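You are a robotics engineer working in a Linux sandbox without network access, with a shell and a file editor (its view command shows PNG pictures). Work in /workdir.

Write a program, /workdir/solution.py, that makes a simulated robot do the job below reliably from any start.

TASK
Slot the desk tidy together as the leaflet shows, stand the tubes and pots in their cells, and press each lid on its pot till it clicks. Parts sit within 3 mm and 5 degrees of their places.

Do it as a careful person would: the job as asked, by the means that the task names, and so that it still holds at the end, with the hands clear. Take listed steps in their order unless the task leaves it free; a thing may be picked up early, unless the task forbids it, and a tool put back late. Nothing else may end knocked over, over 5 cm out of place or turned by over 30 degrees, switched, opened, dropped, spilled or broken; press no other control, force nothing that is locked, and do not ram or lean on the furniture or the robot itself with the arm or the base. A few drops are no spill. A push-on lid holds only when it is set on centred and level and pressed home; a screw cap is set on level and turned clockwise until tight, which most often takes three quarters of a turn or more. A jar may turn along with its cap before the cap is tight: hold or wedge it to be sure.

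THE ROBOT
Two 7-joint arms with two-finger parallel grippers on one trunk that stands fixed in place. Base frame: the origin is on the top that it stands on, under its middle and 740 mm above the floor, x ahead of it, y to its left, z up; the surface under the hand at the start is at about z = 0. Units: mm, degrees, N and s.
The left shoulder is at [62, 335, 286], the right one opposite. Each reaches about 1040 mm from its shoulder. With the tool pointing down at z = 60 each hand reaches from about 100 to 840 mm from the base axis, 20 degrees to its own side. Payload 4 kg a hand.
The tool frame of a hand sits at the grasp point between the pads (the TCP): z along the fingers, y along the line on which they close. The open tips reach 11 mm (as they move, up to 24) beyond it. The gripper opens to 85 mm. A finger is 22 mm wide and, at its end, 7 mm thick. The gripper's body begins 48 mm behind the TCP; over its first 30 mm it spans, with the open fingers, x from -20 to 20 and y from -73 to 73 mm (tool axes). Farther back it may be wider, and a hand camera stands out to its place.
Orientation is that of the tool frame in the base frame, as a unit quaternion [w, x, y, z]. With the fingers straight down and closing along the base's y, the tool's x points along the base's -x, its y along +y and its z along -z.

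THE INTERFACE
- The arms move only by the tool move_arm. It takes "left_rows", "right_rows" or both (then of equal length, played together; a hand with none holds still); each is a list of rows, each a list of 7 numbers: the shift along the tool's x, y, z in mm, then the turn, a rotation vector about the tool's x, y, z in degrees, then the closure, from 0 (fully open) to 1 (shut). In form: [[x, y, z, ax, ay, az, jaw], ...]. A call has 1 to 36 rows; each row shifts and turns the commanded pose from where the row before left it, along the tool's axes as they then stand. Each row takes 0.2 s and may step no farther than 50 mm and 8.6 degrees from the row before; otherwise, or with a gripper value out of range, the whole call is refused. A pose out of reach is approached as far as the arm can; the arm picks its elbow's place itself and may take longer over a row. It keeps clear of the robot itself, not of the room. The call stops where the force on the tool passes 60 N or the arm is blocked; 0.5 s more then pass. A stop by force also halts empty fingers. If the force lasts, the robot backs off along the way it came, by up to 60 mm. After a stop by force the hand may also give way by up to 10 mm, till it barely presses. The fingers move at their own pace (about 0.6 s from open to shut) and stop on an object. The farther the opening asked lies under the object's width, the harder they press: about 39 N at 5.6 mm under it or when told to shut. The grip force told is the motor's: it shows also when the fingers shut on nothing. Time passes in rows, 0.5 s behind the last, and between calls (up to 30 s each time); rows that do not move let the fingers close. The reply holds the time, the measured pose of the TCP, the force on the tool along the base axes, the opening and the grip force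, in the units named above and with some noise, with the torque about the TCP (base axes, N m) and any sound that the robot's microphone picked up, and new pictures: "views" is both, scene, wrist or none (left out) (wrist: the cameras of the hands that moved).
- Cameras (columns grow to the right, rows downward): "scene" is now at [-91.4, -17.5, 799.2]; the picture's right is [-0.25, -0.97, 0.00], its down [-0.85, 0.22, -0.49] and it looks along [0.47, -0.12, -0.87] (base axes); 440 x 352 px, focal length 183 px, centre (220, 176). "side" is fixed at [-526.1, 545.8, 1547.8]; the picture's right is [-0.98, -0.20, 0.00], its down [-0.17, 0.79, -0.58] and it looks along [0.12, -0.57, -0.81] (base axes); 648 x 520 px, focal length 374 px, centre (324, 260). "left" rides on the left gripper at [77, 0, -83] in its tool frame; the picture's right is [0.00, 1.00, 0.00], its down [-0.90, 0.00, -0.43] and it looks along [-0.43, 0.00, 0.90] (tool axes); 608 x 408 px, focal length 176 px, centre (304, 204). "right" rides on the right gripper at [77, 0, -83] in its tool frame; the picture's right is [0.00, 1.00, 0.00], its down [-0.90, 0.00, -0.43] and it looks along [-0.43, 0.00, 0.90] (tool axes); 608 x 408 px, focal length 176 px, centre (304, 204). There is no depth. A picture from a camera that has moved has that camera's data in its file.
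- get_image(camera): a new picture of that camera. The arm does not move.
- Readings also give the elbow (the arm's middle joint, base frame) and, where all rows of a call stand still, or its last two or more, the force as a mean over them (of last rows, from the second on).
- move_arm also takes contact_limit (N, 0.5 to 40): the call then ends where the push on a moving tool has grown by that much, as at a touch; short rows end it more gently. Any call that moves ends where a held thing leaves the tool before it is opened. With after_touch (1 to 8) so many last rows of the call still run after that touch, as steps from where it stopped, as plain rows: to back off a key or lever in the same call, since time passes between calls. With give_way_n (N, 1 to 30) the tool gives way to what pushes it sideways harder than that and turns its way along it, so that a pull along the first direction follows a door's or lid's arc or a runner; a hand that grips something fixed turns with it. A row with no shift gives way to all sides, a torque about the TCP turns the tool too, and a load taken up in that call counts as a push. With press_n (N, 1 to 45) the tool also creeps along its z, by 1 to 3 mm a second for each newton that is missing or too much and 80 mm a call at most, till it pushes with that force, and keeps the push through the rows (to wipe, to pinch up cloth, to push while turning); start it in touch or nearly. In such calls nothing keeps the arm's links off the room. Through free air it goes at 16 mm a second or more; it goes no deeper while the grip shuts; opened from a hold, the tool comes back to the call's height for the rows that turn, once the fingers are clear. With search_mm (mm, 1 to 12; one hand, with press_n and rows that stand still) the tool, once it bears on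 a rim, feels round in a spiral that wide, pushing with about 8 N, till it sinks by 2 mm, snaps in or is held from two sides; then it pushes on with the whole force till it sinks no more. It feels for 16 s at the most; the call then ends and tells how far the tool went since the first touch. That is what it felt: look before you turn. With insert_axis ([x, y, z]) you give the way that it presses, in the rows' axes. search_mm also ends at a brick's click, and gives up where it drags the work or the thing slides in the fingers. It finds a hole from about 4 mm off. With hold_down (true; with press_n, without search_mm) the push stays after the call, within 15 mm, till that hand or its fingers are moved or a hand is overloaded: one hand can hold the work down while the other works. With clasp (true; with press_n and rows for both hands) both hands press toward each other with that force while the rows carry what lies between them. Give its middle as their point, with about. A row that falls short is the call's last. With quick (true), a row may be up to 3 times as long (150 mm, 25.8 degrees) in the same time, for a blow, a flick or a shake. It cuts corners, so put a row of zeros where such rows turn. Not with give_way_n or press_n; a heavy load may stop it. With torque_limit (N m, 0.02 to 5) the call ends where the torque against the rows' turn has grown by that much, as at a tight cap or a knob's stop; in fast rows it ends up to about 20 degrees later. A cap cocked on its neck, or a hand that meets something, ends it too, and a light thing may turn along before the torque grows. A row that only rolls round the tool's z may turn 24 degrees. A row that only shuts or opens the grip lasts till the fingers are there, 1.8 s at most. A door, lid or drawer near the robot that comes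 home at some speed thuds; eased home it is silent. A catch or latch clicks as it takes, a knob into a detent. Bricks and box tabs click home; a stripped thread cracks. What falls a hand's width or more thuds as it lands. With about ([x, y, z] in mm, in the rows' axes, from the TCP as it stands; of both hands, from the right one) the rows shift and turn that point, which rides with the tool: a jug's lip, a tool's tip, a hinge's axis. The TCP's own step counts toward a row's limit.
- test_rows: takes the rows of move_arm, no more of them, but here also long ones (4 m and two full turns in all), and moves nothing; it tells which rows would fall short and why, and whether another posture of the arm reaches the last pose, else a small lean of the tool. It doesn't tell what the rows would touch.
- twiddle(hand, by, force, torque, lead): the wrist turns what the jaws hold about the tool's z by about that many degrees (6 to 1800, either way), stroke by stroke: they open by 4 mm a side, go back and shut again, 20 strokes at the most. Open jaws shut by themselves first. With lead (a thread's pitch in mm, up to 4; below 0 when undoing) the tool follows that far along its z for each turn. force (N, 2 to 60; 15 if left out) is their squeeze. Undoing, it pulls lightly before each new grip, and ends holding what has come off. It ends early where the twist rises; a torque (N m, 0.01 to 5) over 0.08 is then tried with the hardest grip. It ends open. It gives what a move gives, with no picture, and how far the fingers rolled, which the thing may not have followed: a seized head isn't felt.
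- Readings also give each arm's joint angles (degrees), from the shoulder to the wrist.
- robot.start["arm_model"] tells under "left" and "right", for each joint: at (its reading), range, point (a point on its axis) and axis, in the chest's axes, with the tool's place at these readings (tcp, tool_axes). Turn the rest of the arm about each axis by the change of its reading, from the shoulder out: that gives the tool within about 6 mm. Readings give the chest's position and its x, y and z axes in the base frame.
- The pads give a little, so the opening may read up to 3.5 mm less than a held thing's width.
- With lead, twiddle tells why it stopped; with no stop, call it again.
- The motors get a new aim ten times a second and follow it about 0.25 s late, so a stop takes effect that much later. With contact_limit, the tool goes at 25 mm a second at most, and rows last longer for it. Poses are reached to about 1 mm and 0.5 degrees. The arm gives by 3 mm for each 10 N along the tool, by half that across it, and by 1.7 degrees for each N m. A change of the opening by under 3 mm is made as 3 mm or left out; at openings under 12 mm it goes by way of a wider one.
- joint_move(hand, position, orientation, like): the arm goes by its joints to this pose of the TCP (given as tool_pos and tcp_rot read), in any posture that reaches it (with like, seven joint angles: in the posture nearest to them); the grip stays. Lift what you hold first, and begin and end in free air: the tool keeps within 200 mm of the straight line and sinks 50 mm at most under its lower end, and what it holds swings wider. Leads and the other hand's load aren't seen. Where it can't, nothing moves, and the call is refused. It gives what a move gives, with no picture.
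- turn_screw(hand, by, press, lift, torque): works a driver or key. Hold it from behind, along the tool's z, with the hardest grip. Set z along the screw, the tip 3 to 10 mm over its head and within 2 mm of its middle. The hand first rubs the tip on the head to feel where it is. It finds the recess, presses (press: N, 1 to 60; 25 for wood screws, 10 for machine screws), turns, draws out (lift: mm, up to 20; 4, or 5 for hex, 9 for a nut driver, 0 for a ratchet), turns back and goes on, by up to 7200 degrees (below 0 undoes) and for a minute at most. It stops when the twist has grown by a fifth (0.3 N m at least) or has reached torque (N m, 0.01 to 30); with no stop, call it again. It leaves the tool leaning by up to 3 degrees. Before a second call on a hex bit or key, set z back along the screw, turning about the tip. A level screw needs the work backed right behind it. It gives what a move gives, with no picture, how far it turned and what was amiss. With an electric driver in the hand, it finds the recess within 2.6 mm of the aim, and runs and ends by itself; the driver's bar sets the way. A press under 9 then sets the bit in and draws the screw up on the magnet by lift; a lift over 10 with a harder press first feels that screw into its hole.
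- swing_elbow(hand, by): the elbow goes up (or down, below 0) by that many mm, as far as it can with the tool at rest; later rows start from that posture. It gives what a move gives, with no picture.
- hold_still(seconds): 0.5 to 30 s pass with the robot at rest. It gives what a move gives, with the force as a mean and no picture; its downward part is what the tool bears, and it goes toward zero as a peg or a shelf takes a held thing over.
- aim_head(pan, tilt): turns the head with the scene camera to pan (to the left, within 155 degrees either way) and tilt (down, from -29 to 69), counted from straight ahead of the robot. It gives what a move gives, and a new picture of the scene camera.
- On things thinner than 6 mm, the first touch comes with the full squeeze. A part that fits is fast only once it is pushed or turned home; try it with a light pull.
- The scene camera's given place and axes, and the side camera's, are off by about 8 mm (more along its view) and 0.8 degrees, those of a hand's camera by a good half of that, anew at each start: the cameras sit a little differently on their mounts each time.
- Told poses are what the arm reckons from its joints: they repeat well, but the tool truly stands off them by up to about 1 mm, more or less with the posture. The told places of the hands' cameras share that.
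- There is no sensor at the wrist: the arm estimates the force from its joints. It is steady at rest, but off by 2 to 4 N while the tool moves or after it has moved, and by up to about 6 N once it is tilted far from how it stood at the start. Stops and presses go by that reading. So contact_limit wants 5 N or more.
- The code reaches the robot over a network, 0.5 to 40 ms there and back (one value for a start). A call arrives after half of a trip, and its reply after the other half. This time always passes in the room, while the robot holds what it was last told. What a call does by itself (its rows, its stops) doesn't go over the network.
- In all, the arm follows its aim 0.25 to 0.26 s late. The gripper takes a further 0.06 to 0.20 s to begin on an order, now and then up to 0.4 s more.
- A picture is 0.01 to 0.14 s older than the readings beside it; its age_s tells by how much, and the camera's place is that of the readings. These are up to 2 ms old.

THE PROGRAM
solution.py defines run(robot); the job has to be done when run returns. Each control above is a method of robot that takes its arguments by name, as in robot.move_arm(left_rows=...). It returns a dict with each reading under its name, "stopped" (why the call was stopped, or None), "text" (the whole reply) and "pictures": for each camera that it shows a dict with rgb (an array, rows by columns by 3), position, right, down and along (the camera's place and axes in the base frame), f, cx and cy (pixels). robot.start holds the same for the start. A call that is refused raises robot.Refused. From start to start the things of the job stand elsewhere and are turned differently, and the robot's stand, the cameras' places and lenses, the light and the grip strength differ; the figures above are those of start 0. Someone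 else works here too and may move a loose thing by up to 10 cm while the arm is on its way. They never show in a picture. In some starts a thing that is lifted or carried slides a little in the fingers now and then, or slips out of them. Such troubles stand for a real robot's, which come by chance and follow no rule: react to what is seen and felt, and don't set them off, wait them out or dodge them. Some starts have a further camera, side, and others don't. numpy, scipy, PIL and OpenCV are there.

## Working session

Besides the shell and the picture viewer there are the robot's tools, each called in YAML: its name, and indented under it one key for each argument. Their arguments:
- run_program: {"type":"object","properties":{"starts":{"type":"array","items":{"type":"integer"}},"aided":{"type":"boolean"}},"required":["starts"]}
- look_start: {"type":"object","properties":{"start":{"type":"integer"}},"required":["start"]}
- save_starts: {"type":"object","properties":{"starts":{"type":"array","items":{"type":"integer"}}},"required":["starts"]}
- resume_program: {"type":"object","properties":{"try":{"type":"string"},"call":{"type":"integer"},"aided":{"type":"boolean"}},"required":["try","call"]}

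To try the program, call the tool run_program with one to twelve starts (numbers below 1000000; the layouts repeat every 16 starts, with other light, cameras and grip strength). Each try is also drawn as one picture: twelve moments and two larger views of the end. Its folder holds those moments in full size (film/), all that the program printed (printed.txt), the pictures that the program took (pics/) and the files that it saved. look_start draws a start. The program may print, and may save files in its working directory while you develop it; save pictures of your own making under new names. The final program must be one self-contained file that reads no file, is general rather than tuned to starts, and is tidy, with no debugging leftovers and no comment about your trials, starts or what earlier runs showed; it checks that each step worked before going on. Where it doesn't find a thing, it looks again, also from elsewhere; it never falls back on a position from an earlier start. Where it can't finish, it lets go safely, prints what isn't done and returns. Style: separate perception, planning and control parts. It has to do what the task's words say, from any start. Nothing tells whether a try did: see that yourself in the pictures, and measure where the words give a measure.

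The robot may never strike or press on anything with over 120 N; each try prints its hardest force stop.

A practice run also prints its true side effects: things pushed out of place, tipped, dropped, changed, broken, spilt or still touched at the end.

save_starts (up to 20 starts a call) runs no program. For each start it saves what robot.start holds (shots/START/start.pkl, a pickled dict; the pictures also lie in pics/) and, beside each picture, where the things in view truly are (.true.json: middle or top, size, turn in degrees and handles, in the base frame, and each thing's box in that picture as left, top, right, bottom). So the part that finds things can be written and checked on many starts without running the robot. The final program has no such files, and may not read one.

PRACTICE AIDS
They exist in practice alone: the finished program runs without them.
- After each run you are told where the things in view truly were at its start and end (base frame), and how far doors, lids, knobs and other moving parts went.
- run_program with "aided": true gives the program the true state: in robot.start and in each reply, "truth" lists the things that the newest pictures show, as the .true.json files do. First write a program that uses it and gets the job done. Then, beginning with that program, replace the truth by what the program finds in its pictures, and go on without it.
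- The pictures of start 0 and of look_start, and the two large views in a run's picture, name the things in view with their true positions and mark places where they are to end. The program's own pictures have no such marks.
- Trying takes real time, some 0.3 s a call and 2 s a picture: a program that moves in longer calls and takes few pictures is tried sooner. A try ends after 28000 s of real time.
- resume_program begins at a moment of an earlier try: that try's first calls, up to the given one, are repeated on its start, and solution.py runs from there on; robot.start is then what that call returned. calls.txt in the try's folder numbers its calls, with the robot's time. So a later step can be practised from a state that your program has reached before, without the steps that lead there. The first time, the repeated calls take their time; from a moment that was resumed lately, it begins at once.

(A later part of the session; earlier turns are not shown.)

View /workdir/pics/m.png

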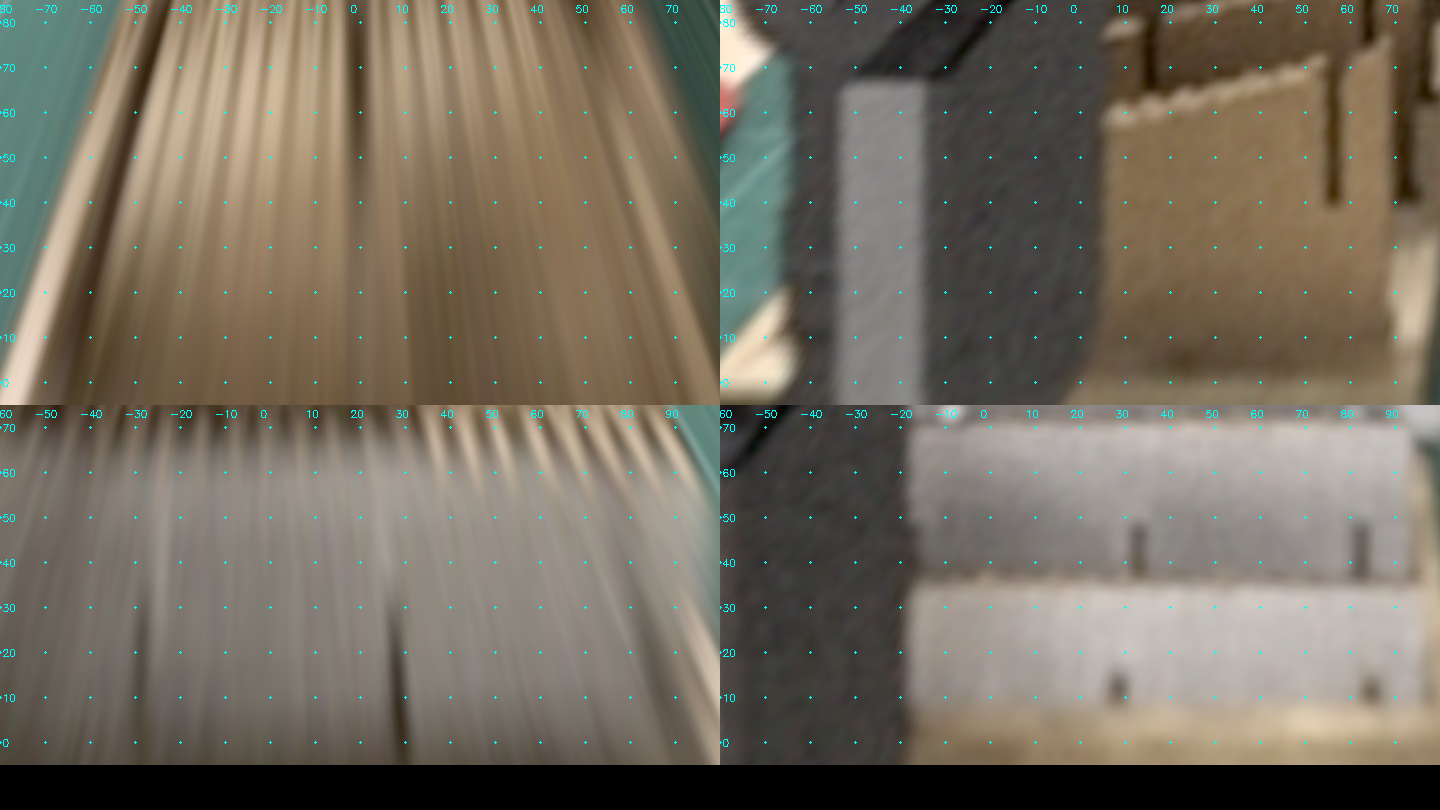

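```bash
cd /workdir; python3 - <<'EOF'
p='dev/src/00_head.py'
s=open(p).read()
a=s.index('    def hides(self'); b=s.index('    def distance(self')
s=s[:a]+s[b:]
s=s.replace('''from scipy.spatial.transform''','''from scipy.spatial import ConvexHull
from scipy.spatial.transform''')
s+='''class Solid:
    """The convex hull of some points."""

    def __init__(self, points):
        planes = np.unique(ConvexHull(points).equations.round(4), axis=0)
        self.normals, self.offsets = planes[:, :3], planes[:, 3]

    def hides(self, eye, points, margin=0.0):
        """Which of the points the solid, grown by the margin, hides from the eye."""
        outside = self.normals @ eye + self.offsets - margin
        closing = (eye - points) @ self.normals.T
        crossing = outside / np.where(np.abs(closing) < 1e-9, 1e-9, closing)
        enter = np.where(closing > -1e-9, crossing, 0.0).max(-1)
        return enter < np.minimum(np.where(closing > -1e-9, 1.0, crossing).min(-1), 1.0)


def circle(radius, z, count=24):
    angle = np.arange(count) * 2 * np.pi / count
    return np.stack([radius * np.cos(angle), radius * np.sin(angle), np.full(count, float(z))], -1)


'''
open(p,'w').write(s)
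p='dev/src/20_view.py'
s=open(p).read()
s=s.replace('''    angle = np.arange(count) * 2 * np.pi / count
    radial = np.stack([np.cos(angle), np.sin(angle), 0 * angle], -1)
''','''    radial = circle(1.0, 0.0, count)
''')
open(p,'w').write(s)
EOF
cat > dev/src/10_kit.py <<'EOF'
# ======================================================================================
# The kit, as the leaflet shows it
# ======================================================================================

PITCH = 56.0
BOARD = 4.0
BASE_HALF = (100.0, 75.5)
BASE_TOP = 15.0
GROOVE_FLOOR = 6.0
GROOVE_HALF = (3.3, 68.5)
GROOVES = (-1.5 * PITCH, -0.5 * PITCH, 0.5 * PITCH, 1.5 * PITCH)
RACK_PITCH = 34.0
RACK_TOP = 14.0
CUP_RADIUS = 22.0
LID_DISC = 11.0
KNOB_RADIUS = 7.0
PLUG = 8.0


@dataclass(eq=False)
class Part:
    """A part's frame lies in the middle of its underside; `home` is that frame in the base's."""
    name: str
    home: Pose
    height: float


@dataclass(eq=False)
class Panel(Part):
    """Its x is across the board, its y along it and uphill; `height` is that of its middle."""
    half_length: float
    slope: float
    width = BOARD

    def top(self, y):
        return self.height + self.slope * y

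    def corners(self):
        return np.array([[x, y, z] for x in (-BOARD / 2, BOARD / 2) for y in (-self.half_length, self.half_length)
                         for z in (0.0, self.top(y))])

    def outline(self):
        return np.array([[x, y, self.top(y)] for x in (-BOARD / 2, BOARD / 2)
                         for y in np.linspace(-self.half_length, self.half_length, round(self.half_length / 2.5))])


@dataclass(eq=False)
class Cup(Part):
    """A tube or a pot."""
    hue: float
    width = 2 * CUP_RADIUS

    def corners(self):
        return np.r_[circle(CUP_RADIUS, 0.0, 12), circle(CUP_RADIUS, self.height, 12)]

    def outline(self):
        return circle(CUP_RADIUS, self.height, 32)


@dataclass(eq=False)
class Lid(Part):
    pot: Cup
    width = 2 * KNOB_RADIUS

    def corners(self):
        return np.r_[circle(CUP_RADIUS, PLUG, 12), circle(CUP_RADIUS, LID_DISC, 12), circle(KNOB_RADIUS, self.height, 6)]

    def outline(self):
        return np.r_[circle(CUP_RADIUS, LID_DISC), circle(KNOB_RADIUS, self.height, 8)]


SLOPING = [Panel(f"sloping panel {number}", level(u, 0.0, GROOVE_FLOOR), 56.0, 68.0, 0.25)
           for number, u in enumerate(GROOVES, 1)]
SLOTTED = [Panel(f"{name} slotted panel", level(0.0, row * PITCH, BASE_TOP, 90.0), height, 96.0, 0.0)
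           for name, row, height in (("tall", 1, 62.0), ("medium", 0, 48.0), ("low", -1, 34.0))]
TUBES = [Cup(f"{name} tube", level(column * PITCH, PITCH / 2, BASE_TOP), height, hue)
         for name, column, height, hue in (("purple", 1, 88.0, 270.0), ("teal", 0, 100.0, 180.0), ("blue", -1, 112.0, 220.0))]
POTS = [Cup(f"{name} pot", level(column * PITCH, -PITCH / 2, BASE_TOP), 62.0, hue)
        for name, column, hue in (("yellow", 1, 52.0), ("orange", 0, 25.0), ("red", -1, 0.0))]
LIDS = [Lid(f"{pot.name} lid", pot.home.shifted((pot.height - PLUG) * UP), 26.0, pot) for pot in POTS]
PARTS = SLOPING + SLOTTED + TUBES + POTS + LIDS


@dataclass(eq=False)
class Rack:
    """A tray with a row of panels along its x."""
    name: str
    half: tuple
    panels: list

    def seat(self, panel):
        return level(RACK_PITCH * (self.panels.index(panel) - (len(self.panels) - 1) / 2), 0.0, GROOVE_FLOOR)


RACKS = [Rack("rack of sloping panels", (64.0, 75.5), SLOPING), Rack("rack of slotted panels", (47.0, 103.5), SLOTTED[::-1])]


@dataclass
class Scene:
    """What is known of the table: loose parts have a pose on it, fitted ones a pose in the base's frame."""
    base: Pose = None
    racks: dict = field(default_factory=dict)
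    loose: dict = field(default_factory=dict)
    fitted: dict = field(default_factory=dict)

    def poses(self, but=()):
        poses = {**self.loose, **{part: self.base @ pose for part, pose in self.fitted.items()}}
        return {part: pose for part, pose in poses.items() if part not in but}

    def solids(self, but=()):
        return [Solid(pose.apply(part.corners())) for part, pose in self.poses(but).items()]


EOF
cat > dev/src/35_plan.py <<'EOF'
# ======================================================================================
# Planning
# ======================================================================================

TALLEST = BASE_TOP + max(tube.height for tube in TUBES)
LOOKING_HEIGHT = TALLEST + 40.0
COLUMN_RADIUS = 52.0
LEAFLET_FOOT, LEAFLET_SLOPE = 75.0, 1.3


def robot_outline(arms):
    """Points on the robot's post and on the columns of its arms."""
    plate = [[x, y, 115.0] for x in (-70, 0, 40, 70) for y in (-22, 0, 22)]
    pole = [circle(22.0, z, 10) + [10.0 - 0.146 * (z - 110.0), 0.0, 0.0] for z in range(110, 600, 30)]
    columns = [circle(COLUMN_RADIUS, z, 16) + [*arm.shoulder[:2], 0.0] for arm in arms for z in range(20, 380, 30)]
    return np.concatenate([plate, circle(42.0, 80.0), *pole, *columns])


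def leaflet_outline(scene, free):
    """Points on the slope of the leaflets, which lean back behind the slotted panels, except at a free place."""
    rack = scene.racks[RACKS[1]]
    points = rack.apply([[LEAFLET_FOOT + back, y, LEAFLET_SLOPE * back]
                         for back in range(0, 200, 10) for y in range(-230, 600, 15)])
    return points[np.abs(rack.local(points)[:, 1] - rack.local(free)[1]) > 45.0]


def clearance(tool, opening, points):
    """How near the hand comes to any of the points."""
    local = tool.local(points)
    local = local[(np.abs(local[:, :2]).max(1) < 130.0) & (local[:, 2] < 50.0)]
    if not len(local):
        return 30.0
    boxes = gripper_boxes(opening) + [CAMERA_HOUSING, WRIST]
    return min(30.0, min(box.distance(local).min() for box in boxes))


def approach_opening(part):
    return part.width + (18.0 if isinstance(part, Panel) else 14.0)


def release_opening(part):
    return part.width + (5.0 if isinstance(part, Cup) else 8.0)


def grasps(part):
    """The ways to hold the part, as the tool's pose in its frame, each with its cost."""
    def hold(depth, heading, lean=0.0):
        reach = tip_reach(part.width) * math.cos(math.radians(lean)) + 7.0 * math.sin(math.radians(abs(lean)))
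        return pointing_down([0.0, 0.0, part.height - depth + reach], heading, lean)

    if isinstance(part, Panel):
        return [(hold(20.0, 90.0), 0.0), (hold(20.0, -90.0), 3.0)]
    depths = (12.0,) if isinstance(part, Lid) else (20.0, 15.0, 11.5)
    return [(hold(depth, 0.0, lean), 0.25 * lean + 0.4 * (depths[0] - depth))
            for depth in depths for lean in (0.0, 12.0, 24.0, 34.0)]


@dataclass
class Plan:
    """Which arm holds a part how, and how the part's frame is spun where it is taken and where it is put."""
    arm: object
    grasp: Pose
    spin_from: float
    spin_to: float
    cost: float


def spun(pose, angle):
    return pose @ level(0.0, 0.0, 0.0, angle)


def pose_cost(arm, tool, opening, points):
    """How awkward it is to come down to this pose; infinite where it can't be done."""
    postures = [arm.posture(tool), arm.posture(tool.at_height(LOOKING_HEIGHT + 60.0))]
    if any(posture is None or abs(posture[6]) > 158.0 for posture in postures):
        return math.inf
    room = clearance(tool, opening, points)
    if room < 0.5:
        return math.inf
    strain = max(0.0, 45.0 - postures[1][3]) + max(0.0, postures[0][3] - 130.0) + max(0.0, abs(postures[0][6]) - 140.0)
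    return 60.0 / (room + 1.0) + 0.4 * strain


def plans(part, target, scene, arms, working):
    """The ways to take the part to the target pose, best first."""
    source = scene.poses()[part]
    others = [pose.apply(other.outline()) for other, pose in scene.poses(but=[part]).items()]
    points = np.concatenate([robot_outline(arms), leaflet_outline(scene, source.pos), *others])
    spins = np.array([0.0] if isinstance(part, Panel) else np.arange(0.0, 360.0, 10.0))
    found = []
    for arm in arms:
        for grasp, cost in grasps(part):
            costs, rolls = [], []
            for place, opening in ((source, approach_opening(part)), (target, release_opening(part))):
                tools = [spun(place, spin) @ grasp for spin in spins]
                near = points[np.linalg.norm(points[:, :2] - place.pos[:2], axis=1) < 260.0]
                costs.append(np.array([pose_cost(arm, tool, opening, near) for tool in tools]))
                rolls.append(np.array([arm.roll(tool) for tool in tools]))
            total = (cost + (0.0 if arm is working else 5.0) + costs[0][:, None] + costs[1]
                     + 0.01 * (np.abs(rolls[0][:, None] - rolls[1]) + np.abs(rolls[0][:, None] - arm.joints[6])))
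            first, second = np.unravel_index(total.argmin(), total.shape)
            if np.isfinite(total.min()):
                found.append(Plan(arm, grasp, spins[first], spins[second], total.min()))
    return sorted(found, key=lambda plan: plan.cost)


EOF
python3 - <<'EOF'
p='/workdir/dev/src/05_robot.py'
s=open(p).read()
s=s.replace('''def tip_reach''','''CAMERA_HOUSING = box_between([30, -25, -125], [97, 25, -72])
WRIST = box_between([-48, -48, -360], [48, 48, -200])


def tip_reach''').replace(''').T)


CAMERA_H''',''').T)
CAMERA_H''').replace('def gripper_boxes(opening, tool=None):','@lru_cache(maxsize=64)\ndef gripper_boxes(opening):').replace('''in the tool's frame or round the given tool pose''',"in the tool's frame").replace(', tool)',')')
open(p,'w').write(s)
p='/workdir/dev/src/00_head.py'
s=open(p).read()
s=s.replace('''import dataclass, field
''','''import dataclass, field
from functools import lru_cache
''').replace('def box_between(low, high, frame=None):','def box_between(low, high):').replace('''    pose = Pose((low + high) / 2, np.eye(3))
    return Box(frame @ pose if frame else pose, np.abs(high - low) / 2)''','''    return Box((low + high) / 2, np.abs(high - low) / 2)''').replace('''    pose: Pose
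    half''','''    middle: np.ndarray
    half''').replace('self.pose.apply(signs * self.half)','self.middle + signs * self.half').replace('np.abs(self.pose.local(points)) - self.half','np.abs(points - self.middle) - self.half')
open(p,'w').write(s)
p='/workdir/dev/src/40_arm.py'
s=open(p).read()
s=s.replace('''        way = bearing(wrist)
        return np.array([-self.mirror * way, lift, 0.0, elbow, 0.0, 180.0 - lift - elbow,
                         wrap(180.0 + self.mirror * (way - tool.heading))])
''','''        return np.array([-self.mirror * bearing(wrist), lift, 0.0, elbow, 0.0, 180.0 - lift - elbow, self.roll(tool)])

    def roll(self, tool):
        """The angle of the last joint."""
        way = bearing(tool.pos - self.hand_length * tool.rot[:, 2] - self.shoulder)
        return wrap(180.0 + self.mirror * (way - tool.heading))
''')
a=s.index('    def line_to'); b=s.index('    def move(')
s=s[:a]+s[b:]
s=s.replace('self.line_to(goal, step)','straight(self.aim, goal, step)')
a=s.index('    def travel')
s=s[:a]+'''    def travel(self, goal, height=LOOKING_HEIGHT):
        """Goes up to the height at least, across without overrunning the last joint, and down to the goal."""
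        start = self.aim.at_height(max(self.aim.pos[2], height))
        end = goal.at_height(max(goal.pos[2], height))
        spin = wrap(end.heading - start.heading)
        if abs(self.joints[6] - self.mirror * spin - self.roll(end)) > 180.0:
            spin -= math.copysign(360.0, spin)
        poses = straight(self.aim, start) + [start] if start.pos[2] > self.aim.pos[2] + 1.0 else []
        poses += straight(start, end, spin=spin)
        poses += [end] + straight(end, goal) if end.pos[2] > goal.pos[2] + 1.0 else []
        return self.follow(poses)


'''
open(p,'w').write(s)
p='/workdir/dev/src/35_plan.py'
s=open(p).read()
s+='''def straight(start, goal, step=40.0, spin=None):
    """Poses along the straight way to the goal; `spin` is the turn about the vertical on the way."""
    spin = wrap(goal.heading - start.heading) if spin is None else spin
    rest = turn_vector((about_z(spin) @ start.rot).T @ goal.rot)
    count = max(1, math.ceil(max(np.linalg.norm(goal.pos - start.pos) / step, (abs(spin) + np.linalg.norm(rest)) / 8.4)))
    return [Pose(start.pos + share * (goal.pos - start.pos), about_z(share * spin) @ start.rot @ turn(share * rest))
            for share in np.arange(1, count + 1) / count]


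'''
open(p,'w').write(s)
EOF
cat > dev/t.py <<'EOF'
from dv import *
import time
class Rb: pass
NAME={p:p.name.replace(' tube',' pen tube').replace(' pot',' little pot' if p in POTS else ' pot') for p in PARTS}
for n in range(16):
    rb=Rb(); rb.start=pickle.load(open(f'shots/{n}/start.pkl','rb'))
    L,R=Arm(rb,'left'),Arm(rb,'right'); T=truth(n); sc=Scene()
    sc.base=level(*T['grooved base']['centre'][:2],0,T['grooved base']['yaw'])
    y=T['low slotted panel']['centre'][1]
    sc.racks={RACKS[0]:level(355,y+212,0,-90),RACKS[1]:level(470,y,0,0)}
    for r in RACKS:
        for p in r.panels: sc.loose[p]=sc.racks[r]@r.seat(p)
    for p in TUBES+POTS+LIDS[1:]: sc.loose[p]=level(*T[NAME[p]]['centre'][:2],0)
    out=[];w=L;t=time.time()
    for p in PARTS:
        if p in sc.loose:
            pl=plans(p,sc.base@p.home,sc,[L,R],w)
            if pl:
                q=pl[0]; w=q.arm; lean=np.degrees(np.arccos(-q.grasp.rot[2,2]))
                out.append(f"{w.side[0]}{q.cost:.0f}"+(f"/{q.grasp.heading:.0f}" if isinstance(p,Panel) else f"/l{lean:.0f}d{p.height+22-q.grasp.pos[2]:.0f}h{q.spin_to:.0f}"))
            else: out.append('NONE')
            del sc.loose[p]
        sc.fitted[p]=p.home
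    print(n,' '.join(out),round(time.time()-t,1))
EOF
python3 dev/t.py
```

```text
0 l14/90 l12/90 l10/90 l5/90 l12/90 l12/90 l8/90 l15/l24d19h270 r11/l0d20h160 r6/l0d20h180 r13/l0d11h90 l25/l12d10h130 l31/l24d10h40 l10/l0d10h350 l15/l12d9h90 4.7
1 l13/-90 l14/-90 l12/90 l7/90 l11/90 l11/90 l14/90 l10/l12d19h90 l6/l0d20h160 r11/l0d20h0 r13/l0d11h90 r21/l0d11h310 r29/l24d10h40 l16/l0d10h130 l11/l0d10h110 5.5
2 r26/90 r12/90 r11/90 r7/90 r13/90 r14/90 r11/90 r8/l0d20h270 r5/l0d20h0 r4/l0d20h0 r17/l12d10h90 r20/l12d10h130 r34/l0d11h230 l15/l0d10h340 r17/l0d10h310 5.4
3 l14/-90 l14/-90 l14/-90 l10/-90 l11/90 l12/90 l7/90 r14/l0d20h90 r7/l0d20h190 r4/l0d20h180 r15/l12d10h90 r18/l12d10h130 r30/l24d10h40 r11/l0d10h200 r11/l0d10h130 5.7
4 l15/-90 l15/-90 l15/-90 l11/90 NONE l16/90 l9/90 l12/l12d19h90 r11/l0d20h200 r7/l0d20h180 r15/l0d11h270 l25/l0d11h310 l28/l12d10h40 l10/l0d10h260 r17/l0d10h300 5.4
5 l13/-90 l14/-90 l12/90 l6/90 l11/90 l11/90 l7/90 l8/l0d20h90 r11/l0d20h20 r5/l0d20h0 l17/l0d11h90 l19/l12d10h130 l31/l24d10h120 l11/l0d10h110 r15/l0d10h90 5.5
6 l15/-90 l15/-90 l15/-90 l11/-90 l17/-90 l17/-90 l13/-90 l8/l0d20h270 r11/l0d20h200 r5/l0d20h180 r13/l0d11h270 r19/l12d10h130 r29/l24d10h40 l15/l0d10h240 r15/l0d10h260 5.5
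7 l14/-90 l14/-90 l14/-90 l9/90 l11/90 l11/90 NONE l7/l0d20h90 r11/l0d20h20 r5/l0d20h0 r12/l0d11h90 r23/l0d11h310 r28/l24d10h40 r10/l0d10h100 r11/l0d10h50 5.8
8 l14/-90 l14/-90 l14/-90 r12/90 r14/90 r14/90 r10/90 r7/l0d20h270 r6/l0d20h200 r5/l0d20h180 r14/l0d11h270 r19/l12d10h130 r29/l12d10h40 l15/l0d10h230 r15/l0d10h250 5.4
9 l13/90 l11/90 l10/90 l8/90 l11/90 l11/90 NONE l8/l0d20h90 l9/l12d19h150 r10/l0d20h0 r12/l0d11h90 l23/l12d10h130 l31/l24d10h120 l10/l0d10h90 l17/l12d9h270 5.4
10 l14/-90 l14/-90 l14/-90 l10/90 l11/90 l11/90 NONE l11/l12d19h90 l10/l12d19h150 l9/l12d19h180 l12/l0d11h90 l18/l12d10h130 l31/l0d11h230 l10/l0d10h90 l14/l0d10h90 5.7
11 l13/-90 l14/-90 l12/90 l6/90 l11/90 l11/90 l11/90 l9/l12d19h90 r11/l0d20h20 r5/l0d20h0 r12/l0d11h90 l24/l12d10h130 l32/l0d11h230 l10/l0d10h80 l15/l0d10h90 5.8
12 l13/90 l11/90 l10/90 l6/90 l11/90 l11/90 l15/90 l10/l0d20h90 r11/l0d20h20 r5/l0d20h0 r24/l24d10h280 l23/l12d10h130 l31/l24d10h120 l23/l12d9h90 l11/l0d10h100 5.6
13 l14/-90 l14/-90 l14/-90 l19/90 l11/90 l11/90 l7/90 l8/l0d20h90 l6/l0d20h160 l8/l12d19h180 l12/l0d11h90 l19/l12d10h130 l31/l34d11h120 l10/l0d10h90 r15/l0d10h100 5.9
14 l13/90 l11/90 l10/90 NONE l11/90 l11/90 l11/90 r12/l0d20h80 r6/l0d20h20 r7/l0d20h0 r14/l0d11h90 l23/l12d10h130 l31/l24d10h120 l10/l0d10h70 l13/l0d10h80 5.6
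15 l13/-90 l14/-90 l12/90 l7/90 l11/90 l11/90 l9/90 l7/l0d20h90 r11/l0d20h20 r5/l0d20h0 r13/l0d11h90 r23/l0d11h310 r29/l24d10h40 r10/l0d10h90 r10/l0d10h100 6.2
```

```bash
cd /workdir; python3 - <<'EOF'
p='/workdir/dev/src/00_head.py'
s=open(p).read()
a=s.index('@dataclass\nclass Box'); b=s.index('class Solid')
s=s[:a]+s[b:]
s=s.replace('import math\n','import itertools\nimport math\n')
open(p,'w').write(s)

open('/workdir/dev/src/05_robot.py','w').write('''# ======================================================================================
# The hand, in the tool's frame
# ======================================================================================

FULL_OPENING = 85.0
CAMERA_MOUNT = Pose([77.0, 0.0, -82.6], np.array([[0.0, 1.0, 0.0], [-0.9026, 0.0, -0.4305],
                                                  [-0.4305, 0.0, 0.9026]]).T)
CAMERA_AND_WRIST = np.array([[[30, -25, -125], [97, 25, -72]], [[-48, -48, -360], [48, 48, -200]]], float)


def tip_reach(opening):
    """How far the finger tips stand beyond the TCP."""
    return float(np.interp(opening, [0, 20, 45, 55, 70, 85], [24.3, 24.2, 22.0, 20.2, 16.5, 11.0]))


@lru_cache(maxsize=64)
def gripper_boxes(opening):
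    """The gripper as boxes, each given by two opposite corners."""
    tip, gap = tip_reach(opening), opening / 2
    boxes = [[[-20, -42, -100], [20, 42, -48]], [[-38, -38, -200], [38, 38, -90]], [[-56, -18, -125], [-30, 18, -77]]]
    spans = [(11, gap, gap + 7.5, tip - 7, tip), (11, gap, gap + 12.5, tip - 42, tip - 7),
             (14, gap, gap + 33, tip - 54, tip - 42)]
    inner, outer = np.linspace(gap, 5, 5), np.linspace(gap + 33, 63 + 0.12 * opening, 5)
    z = np.linspace(tip - 54, -90, 5)
    spans += [(19.5, inner[i], outer[i], z[i], z[i - 1]) for i in range(1, 5)]
    boxes += [[[-x, side * y0, z0], [x, side * y1, z1]] for x, y0, y1, z0, z1 in spans for side in (-1, 1)]
    return np.array(boxes, float)


''')
p='/workdir/dev/src/20_view.py'
s=open(p).read()
s=s.replace("corners = box.corners()","corners = np.array(list(itertools.product(*box.T)))")
open(p,'w').write(s)

p='/workdir/dev/src/35_plan.py'
s=open(p).read()
a=s.index('def clearance'); b=s.index('def straight')
s=s[:a]+'''def clearance(tool, opening, points):
    """How near the hand comes to any of the points; below zero it overlaps them."""
    local = tool.local(points)
    local = local[(np.abs(local[:, :2]).max(1) < 125.0) & (local[:, 2] < 50.0)]
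    boxes = np.concatenate([gripper_boxes(opening), CAMERA_AND_WRIST])
    outside = np.abs(local[:, None] - boxes.mean(1)) - np.abs(boxes[:, 1] - boxes[:, 0]) / 2
    distance = np.linalg.norm(np.maximum(outside, 0.0), axis=-1) + np.minimum(outside.max(-1), 0.0)
    return distance.min(initial=30.0)


def approach_opening(part):
    return part.width + (10.0 if isinstance(part, Panel) else 14.0)


def release_opening(part):
    return part.width + (5.0 if isinstance(part, Cup) else 7.0)


def grasps(part):
    """The ways to hold the part, cheapest first: (cost, the tool's pose in the part's frame)."""
    def hold(top, depth, heading=0.0, lean=0.0, along=0.0):
        reach = tip_reach(part.width) * math.cos(math.radians(lean)) + 7.0 * math.sin(math.radians(lean))
        return pointing_down([0.0, along, top - depth + reach], heading, lean)

    if isinstance(part, Panel):
        ways = [(1.2 * (20.0 - depth) + 0.5 * abs(along) + 3.0 * (heading < 0), hold(part.top(along), depth, heading, 0, along))
                for depth in (20.0, 14.0) for heading in (90.0, -90.0) for along in (0.0, -12.0, 12.0, -28.0, 28.0)]
    else:
        depths = (12.0,) if isinstance(part, Lid) else (20.0, 15.0, 11.5)
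        ways = [(0.4 * lean + 0.4 * (depths[0] - depth), hold(part.height, depth, 0.0, lean))
                for depth in depths for lean in (0.0, 12.0, 24.0, 34.0)]
    return sorted(ways, key=lambda way: way[0])


@dataclass
class Plan:
    """Which arm holds a part how, and how the part's frame is spun where it is taken and where it is put."""
    arm: object
    grasp: Pose
    spin_from: float
    spin_to: float
    cost: float


def spun(pose, angle):
    return pose @ level(0.0, 0.0, 0.0, angle)


def pose_cost(arm, tool, opening, points):
    """How awkward it is to come down to this pose; infinite where it can't be done."""
    low, high = arm.posture(tool), arm.posture(tool.at_height(LOOKING_HEIGHT + 60.0))
    if low is None or high is None or abs(low[6]) > 158.0:
        return math.inf
    room = clearance(tool, opening, points)
    strain = max(0.0, 45.0 - high[3]) + max(0.0, low[3] - 130.0) + max(0.0, abs(low[6]) - 140.0)
    return 0.4 * strain + (60.0 / (room + 1.0) if room > 0.0 else 60.0 - 30.0 * room)


def obstacles(part, scene, arms):
    others = [pose.apply(other.outline()) for other, pose in scene.poses(but=[part]).items()]
    return np.concatenate([robot_outline(arms), leaflet_outline(scene, scene.poses()[part].pos), *others])


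def plans(part, target, scene, arms, working):
    """The better ways to take the part to the target pose, best first."""
    points = obstacles(part, scene, arms)
    ends = [(place, opening, points[np.linalg.norm(points[:, :2] - place.pos[:2], axis=1) < 260.0])
            for place, opening in ((scene.poses()[part], approach_opening(part)), (target, release_opening(part)))]
    spins = np.array([0.0] if isinstance(part, Panel) else np.arange(0.0, 360.0, 10.0))
    found = []
    for cost, grasp in grasps(part):
        if len(found) > 3 and cost > min(plan.cost for plan in found):
            break
        for arm in arms:
            costs, rolls = [], []
            for place, opening, near in ends:
                tools = [spun(place, spin) @ grasp for spin in spins]
                costs.append(np.array([pose_cost(arm, tool, opening, near) for tool in tools]))
                rolls.append(np.array([arm.roll(tool) for tool in tools]))
            total = (cost + 5.0 * (arm is not working) + costs[0][:, None] + costs[1]
                     + 0.01 * (np.abs(rolls[0][:, None] - rolls[1]) + np.abs(rolls[0][:, None] - arm.joints[6])))
            first, second = np.unravel_index(total.argmin(), total.shape)
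            if np.isfinite(total.min()):
                found.append(Plan(arm, grasp, spins[first], spins[second], total.min()))
    return sorted(found, key=lambda plan: plan.cost)


'''+s[b:]
open(p,'w').write(s)
p='/workdir/dev/t.py'
s=open(p).read()
s=s.replace('f"/{q.grasp.heading:.0f}" if','f"/{q.grasp.heading:.0f}a{q.grasp.pos[1]:.0f}d{p.top(q.grasp.pos[1])+24-q.grasp.pos[2]:.0f}" if')
open('/workdir/dev/tplan.py','w').write(s)
EOF
python3 dev/tplan.py | sed 's/a0d20//g; s/l0d20//g'
```

```text
0 l12/90 l10/90 l9/90 l5/90 l10/90 l10/90 l8/90 l18/l12d19h270 r11/h160 r6/h180 r13/l0d11h90 l26/l0d11h130 l35/l24d10h40 l10/l0d10h350 l16/l0d10h50 3.6
1 l11/-90 l12/-90 l10/90 l6/90 l9/90 l9/90 l11/90 l12/l12d19h90 l6/h160 r11/h0 r13/l0d11h90 r21/l0d11h310 r32/l24d10h40 l16/l0d10h130 l11/l0d10h110 3.6
2 r24/90 r10/90 r10/90 r7/90 r12/90 r12/90 r11/90 r8/h270 r5/h0 r4/h0 l18/l0d11h90 r25/l0d11h310 r34/l0d11h230 l15/l0d10h340 r17/l0d10h310 3.7
3 l12/-90 l12/-90 l12/-90 l10/-90 l10/90 l10/90 l7/90 r14/h90 r7/h190 r4/h180 r15/l0d11h90 r20/l0d11h130 r34/l24d10h40 r11/l0d10h200 r11/l0d10h130 3.6
4 l13/-90 l13/-90 l13/-90 l11/90 l33/-90a-12d20 l14/90 l9/90 r12/h270 r6/h200 r7/h180 r15/l0d11h270 l25/l0d11h310 l30/l12d10h40 l10/l0d10h260 r17/l0d10h300 3.4
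5 l11/-90 l12/-90 l10/90 l6/90 l9/90 l9/90 l7/90 l8/h90 r11/h20 r5/h0 l17/l0d11h90 l20/l0d11h130 r34/l12d10h40 l16/l0d10h110 r15/l0d10h90 3.4
6 l13/-90 l13/-90 l13/-90 l11/-90 l15/-90 l15/-90 l13/-90 l8/h270 r11/h200 r5/h180 r13/l0d11h270 r21/l0d11h130 r33/l24d10h40 l15/l0d10h240 r15/l0d10h260 3.3
7 l12/-90 l12/-90 l12/-90 l9/90 l9/90 l9/90 l42/90a12d14 l7/h90 r11/h20 r5/h0 r12/l0d11h90 r23/l0d11h310 r30/l12d10h40 r10/l0d10h100 r11/l0d10h50 3.4
8 l13/-90 l12/-90 l13/-90 r12/90 r13/90 r13/90 r10/90 r7/h270 r6/h200 r5/h180 r14/l0d11h270 r21/l12d10h130 r30/l0d11h230 l15/l0d10h230 r15/l0d10h250 3.2
9 l11/90 l9/90 l8/90 l8/90 l9/90 l9/90 l41/90a0d14 l8/h90 l11/l12d19h150 r10/h0 r12/l0d11h90 l25/l0d11h130 l31/l0d11h230 l10/l0d10h80 l19/l12d9h270 3.4
10 l12/-90 l12/-90 l12/-90 l9/90 l9/90 l9/90 l53/90a12d14 l12/h90 r11/h20 r6/h0 l17/l0d11h90 l20/l0d11h130 l31/l0d11h230 l10/l0d10h90 l14/l0d10h90 3.6
11 l11/-90 l12/-90 l10/90 l6/90 l9/90 l9/90 l10/90 l10/h90 r11/h20 r5/h0 r12/l0d11h90 l25/l0d11h130 l32/l0d11h230 l10/l0d10h80 l15/l0d10h90 3.0
12 l11/90 l9/90 l8/90 l6/90 l9/90 l9/90 l11/90 l10/h90 r11/h20 r5/h0 r27/l24d10h280 l25/l0d11h130 l31/l0d11h230 l25/l12d9h110 l11/l0d10h100 3.3
13 l12/-90 l12/-90 l12/-90 l17/-90a12d20 l9/90 l9/90 l7/90 l8/h90 l6/h160 l10/l12d19h180 l12/l0d11h90 l21/l12d10h130 r34/l12d10h40 l15/l0d10h90 r15/l0d10h110 3.0
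14 l11/90 l9/90 l8/90 l21/90a0d14 l9/90 l9/90 l10/90 r12/h80 r6/h20 r7/h0 r14/l0d11h90 l25/l0d11h130 l34/l12d10h120 l10/l0d10h70 l13/l0d10h80 2.8
15 l11/-90 l12/-90 l10/90 l7/90 l9/90 l9/90 l9/90 l7/h90 r11/h20 r5/h0 r13/l0d11h90 r23/l0d11h310 r33/l24d10h40 r10/l0d10h90 r10/l0d10h100 2.9
```

```bash
cd /workdir; python3 - <<'EOF'
p='/workdir/dev/src/40_arm.py'
s=open(p).read()
a=s.index('    def travel')
s=s[:a]+'''    def travel(self, goal, height=LOOKING_HEIGHT):
        return self.follow(route(self, goal, height))


'''
open(p,'w').write(s)
p='/workdir/dev/src/35_plan.py'
s=open(p).read()
s+='''def kept_off(arm, tool):
    """The pose moved out from the post and the arm's own column, to where the hand can turn freely."""
    for centre, radius in ((np.zeros(2), 150.0), (arm.shoulder[:2], 210.0)):
        way = tool.pos[:2] - centre
        tool = tool.shifted(np.r_[unit(way) * max(0.0, radius - np.linalg.norm(way)), 0.0])
    return tool


def route(arm, goal, height):
    """Rows that go up to the height at least, across without overrunning the last joint, and down to the goal."""
    start, end = (pose.at_height(max(pose.pos[2], height)) for pose in (arm.aim, goal))
    spin = wrap(end.heading - start.heading)
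    if abs(arm.joints[6] - arm.mirror * spin - arm.roll(end)) > 180.0:
        spin -= math.copysign(360.0, spin)
    across = [kept_off(arm, pose) for pose in straight(kept_off(arm, start), kept_off(arm, end), spin=spin)]
    poses = [arm.aim]
    for pose in [start, kept_off(arm, start), *across, end, goal]:
        step = poses[-1].inverse() @ pose
        if np.linalg.norm(step.pos) > 0.01 or np.linalg.norm(turn_vector(step.rot)) > 0.01:
            poses += straight(poses[-1], pose, 45.0)
        if (pose is start or pose is end) and abs(pose.pos[2] - (arm.aim if pose is start else goal).pos[2]) > 20.0:
            poses.append(pose)
    return poses[1:] or [goal]


def viewpoint(arm, target, heading, lean=0.0, distance=250.0, aside=0.0):
    """A tool pose from which the camera has the target in clear view."""
    tool = pointing_down(np.zeros(3), heading, lean)
    sight = about_z(heading) @ turn([0.0, -lean - 15.0, 0.0]) @ -UP
    tool = tool.shifted(target - distance * sight - tool.rot @ CAMERA_MOUNT.pos + aside * tool.rot[:, 1])
    return kept_off(arm, tool.at_height(max(tool.pos[2], LOOKING_HEIGHT)))


def calibration_poses(arm, base):
    """Poses that show the base from all round, in the order that turns the wrist least."""
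    way = bearing(base.pos - arm.shoulder)
    poses = [viewpoint(arm, base.apply(BASE_TOP * UP), way + heading, lean, distance, aside)
             for heading, lean, distance, aside in ((60, 0, 280, -60), (75, -12, 240, 60), (150, 10, 260, 60),
                                                    (170, -10, 240, -60), (240, 0, 240, 30), (300, 0, 240, -30))]
    return sorted(poses, key=arm.roll, reverse=bool(arm.joints[6] > 0))


def survey_poses(arm):
    """Two high poses that show the arm's half of the table, and one that keeps it out of the other's way."""
    if arm.side == "left":
        return [pointing_down([250, 60, 380], 90), pointing_down([400, 150, 380], 180)], pointing_down([330, 480, 360], 170)
    return [pointing_down([400, -270, 380], 180), pointing_down([220, -170, 380], 270)], pointing_down([330, -500, 360], 190)


'''
open(p,'w').write(s)
EOF
cat > dev/e9.py <<'EOF'
NAME={p:p.name.replace(' tube',' pen tube').replace(' pot',' little pot' if p in POTS else ' pot') for p in PARTS}
for p in SLOPING: NAME[p]='sloping panel'
def tr(arm,name,near=None):
    T=[t for t in arm.reply.get('truth',[]) if t['name']==name]
    if near is not None: T.sort(key=lambda t:np.linalg.norm(np.array(t['centre'][:2])-near[:2]))
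    return T[0] if T else None
def short(s): return s and s.split('): ')[-1][:60]
def sh(a,tag):
    r=a.reply; s=a.side
    extra=[l[:150] for l in r['text'].split('\n') if not l.startswith(('left_','right_','time','chest','head','left joints','right joints','stopped'))]
    print(f"   {r['time']:.1f}",tag,a.pose.pos,'F',r[s+'_contact_force'],'op',a.opening,r[s+'_grasp_force'],short(r['stopped']) or '',extra or '')
def run(robot):
    arms=L,R=Arm(robot,'left'),Arm(robot,'right'); sc=Scene()
    T={t['name']:t for t in robot.start['truth']}
    y=T['low slotted panel']['centre'][1]
    sc.racks={RACKS[0]:level(355,y+212,0,-90),RACKS[1]:level(470,y,0,0)}
    for r in RACKS:
        for p in r.panels: sc.loose[p]=sc.racks[r]@r.seat(p)
    for p in TUBES+POTS+LIDS[1:]: sc.loose[p]=level(*T[NAME[p]]['centre'][:2],0)
    L.swing_to(survey_poses(L)[1]); R.swing_to(survey_poses(R)[0][0])
    for a in (R,L):
        vs=[]
        for g in survey_poses(a)[0]: a.travel(g); vs.append(a.look())
        if a is R: f=max((find_bare_base(v) for v in vs),key=lambda f:f.count()); b=T['grooved base']; sc.base=level(*b['centre'][:2],0,b['yaw'])
        vs=[]
        for g in calibration_poses(a,sc.base):
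            if a.travel(g): sh(a,'cal')
            vs.append(a.look())
        a.mount,fit=calibrate(vs,sc.base); sc.base=fit.pose
        d=CAMERA_MOUNT.inverse()@a.mount; print('mount',d.pos,turn_vector(d.rot),'base',fit.pose.pos,round(fit.pose.yaw,2),round(fit.share(),2))
        if a is R: a.travel(survey_poses(a)[1])
    w=L
    def track(a,p,grasp):
        v=a.look()
        bl=sc.solids()+[Solid((v.tool@grasp.inverse()).apply(p.corners()))]
        e=BASE_EDGES
        for q in sc.fitted:
            if q in SLOPING: e=e[~((e.label==GROOVE_EDGE)&(np.abs(e.points[:,0]-q.home.pos[0])<5))]
        f=fit_edges([v],e,sc.base,(20,20,0,0,0,10),blockers=bl)
        b=tr(a,'grooved base'); t=tr(a,NAME[p],a.pose.pos); h=(v.tool@grasp.inverse())
        print('   base',f.pose.pos[:2],round(f.pose.yaw,1),f"{f.share():.2f} {f.count()}",b and (b['centre'][:2],b['yaw']),'inhand',t and (h.local(t['centre']),round(wrap(t['yaw']-h.yaw),1) if p in SLOPING+SLOTTED else '',t['tilt']))
        if b and (np.linalg.norm(f.pose.pos[:2]-b['centre'][:2])>1.5 or abs(wrap(f.pose.yaw-b['yaw']))>1): sc.base=level(*b['centre'][:2],0,b['yaw']); print('   USE TRUTH')
        else: sc.base=f.pose
    for p in PARTS:
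        if p not in sc.loose: continue
        q=plans(p,sc.base@p.home,sc,arms,w)[0]; a=q.arm
        if a is not w: w.travel(survey_poses(w)[1]); w=a
        print(p.name,a.side,round(q.cost),q.grasp.pos,q.spin_from,q.spin_to)
        a.asked=approach_opening(p)
        g=spun(sc.loose[p],q.spin_from)@q.grasp
        if a.travel(g.at_height(LOOKING_HEIGHT)): sh(a,'travel')
        a.look(); t=tr(a,NAME[p],g.pos)
        if t and np.linalg.norm(sc.loose[p].pos[:2]-t['centre'][:2])>2: print('   MOVED',sc.loose[p].pos,t); sc.loose[p]=Pose([*t['centre'][:2],sc.loose[p].pos[2]],sc.loose[p].rot); g=spun(sc.loose[p],q.spin_from)@q.grasp; a.travel(g.at_height(LOOKING_HEIGHT))
        a.move(g.shifted(28*UP)); a.settle(g.shifted(28*UP))
        if a.move(a.aim.shifted(-28*UP),step=5,contact_limit=8): sh(a,'down')
        a.look(); a.grip(p.width-4 if isinstance(p,Cup) else 0); sh(a,'grip'); a.look()
        grasp=spun(sc.loose.pop(p),q.spin_from).inverse()@a.pose
        a.move(a.aim.shifted(15*UP),step=5)
        H=TALLEST+15+grasp.pos[2]
        def goal(dz=0,du=0,dv=0): return sc.base@spun(p.home.shifted([du,dv,dz]),q.spin_to)@grasp
        if a.travel(goal().at_height(H),H): sh(a,'carry')
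        track(a,p,grasp)
        if p in SLOPING:
            s=-1 if grasp.heading>0 else 1
            def tool(du,v,z,th): return sc.base@Pose([p.home.pos[0]+du,s*v,z],turn([-s*th,0,0]))@level(0,-s*68,0)@grasp
            for du in (0,1.5,-1.5,3,-3):
                g=tool(du,64.5,19,4); a.move(g); track(a,p,grasp); g=tool(du,64.5,18,4); a.move(g); a.settle(g,0.3); off=g.inverse()@a.aim
                st=a.move(tool(du,64.5,10,4)@off,step=2,contact_limit=6)
                if not st:
                    rows=[tool(du,64.5+k*1.1,10,4)@off for k in range(1,5)]+[tool(du,68.9+k*.2,10,4-k*4/6)@off for k in range(1,7)]+[tool(du,70.1,z,0)@off for z in(8.5,7,5.5,4,2.5)]
                    st=a.follow(rows,contact_limit=8)
                e=sc.base.local((a.pose@grasp.inverse()).pos)-p.home.pos; sh(a,f'in {du} {e}')
                if e[2]<2.5: break
                a.move(tool(du,64.5,19,4),step=4)
        else:
            up={SLOTTED[0]:66,SLOTTED[1]:53,SLOTTED[2]:40}.get(p,70 if p in TUBES else 56 if p in POTS else 14)
            for du,dv in ((0,0),(1.5,0),(-1.5,0),(0,1.5),(0,-1.5)):
                a.move(goal(up,du,dv)); track(a,p,grasp); g=goal(up,du,dv); a.move(g); a.settle(g,0.3)
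                st=a.move(a.aim.shifted(-(up+4)*UP),step=4 if p not in LIDS else 2,contact_limit=8)
                e=sc.base.local((a.pose@grasp.inverse()).pos)-p.home.pos; sh(a,f'in {du},{dv} {e}')
                if p in LIDS:
                    a.follow([a.aim]*10,press_n=28); e=sc.base.local((a.pose@grasp.inverse()).pos)-p.home.pos; sh(a,f'press {e}'); break
                if e[2]<2.5: break
                a.look()
        a.grip(release_opening(p)); sc.fitted[p]=p.home
        if a.move(a.aim.shifted(25*UP),step=8): sh(a,'up')
        a.move(a.aim.at_height(LOOKING_HEIGHT+20)); a.look()
        t=tr(a,NAME[p],a.pose.pos); b=tr(a,'grooved base')
        if t and b: print('   result',level(*b['centre'][:2],0,b['yaw']).local(t['centre'])-p.home.pos,t['tilt'],t['foot_top_z'])
    for hd in (70,160,250): a.travel(viewpoint(a,sc.base.apply([0,0,50]),bearing(sc.base.pos-a.shoulder)+hd)); a.look()
    print(a.reply['time'])
EOF
dev/build.sh dev/rec.py dev/e9.py
```

```text
954 solution.py
```

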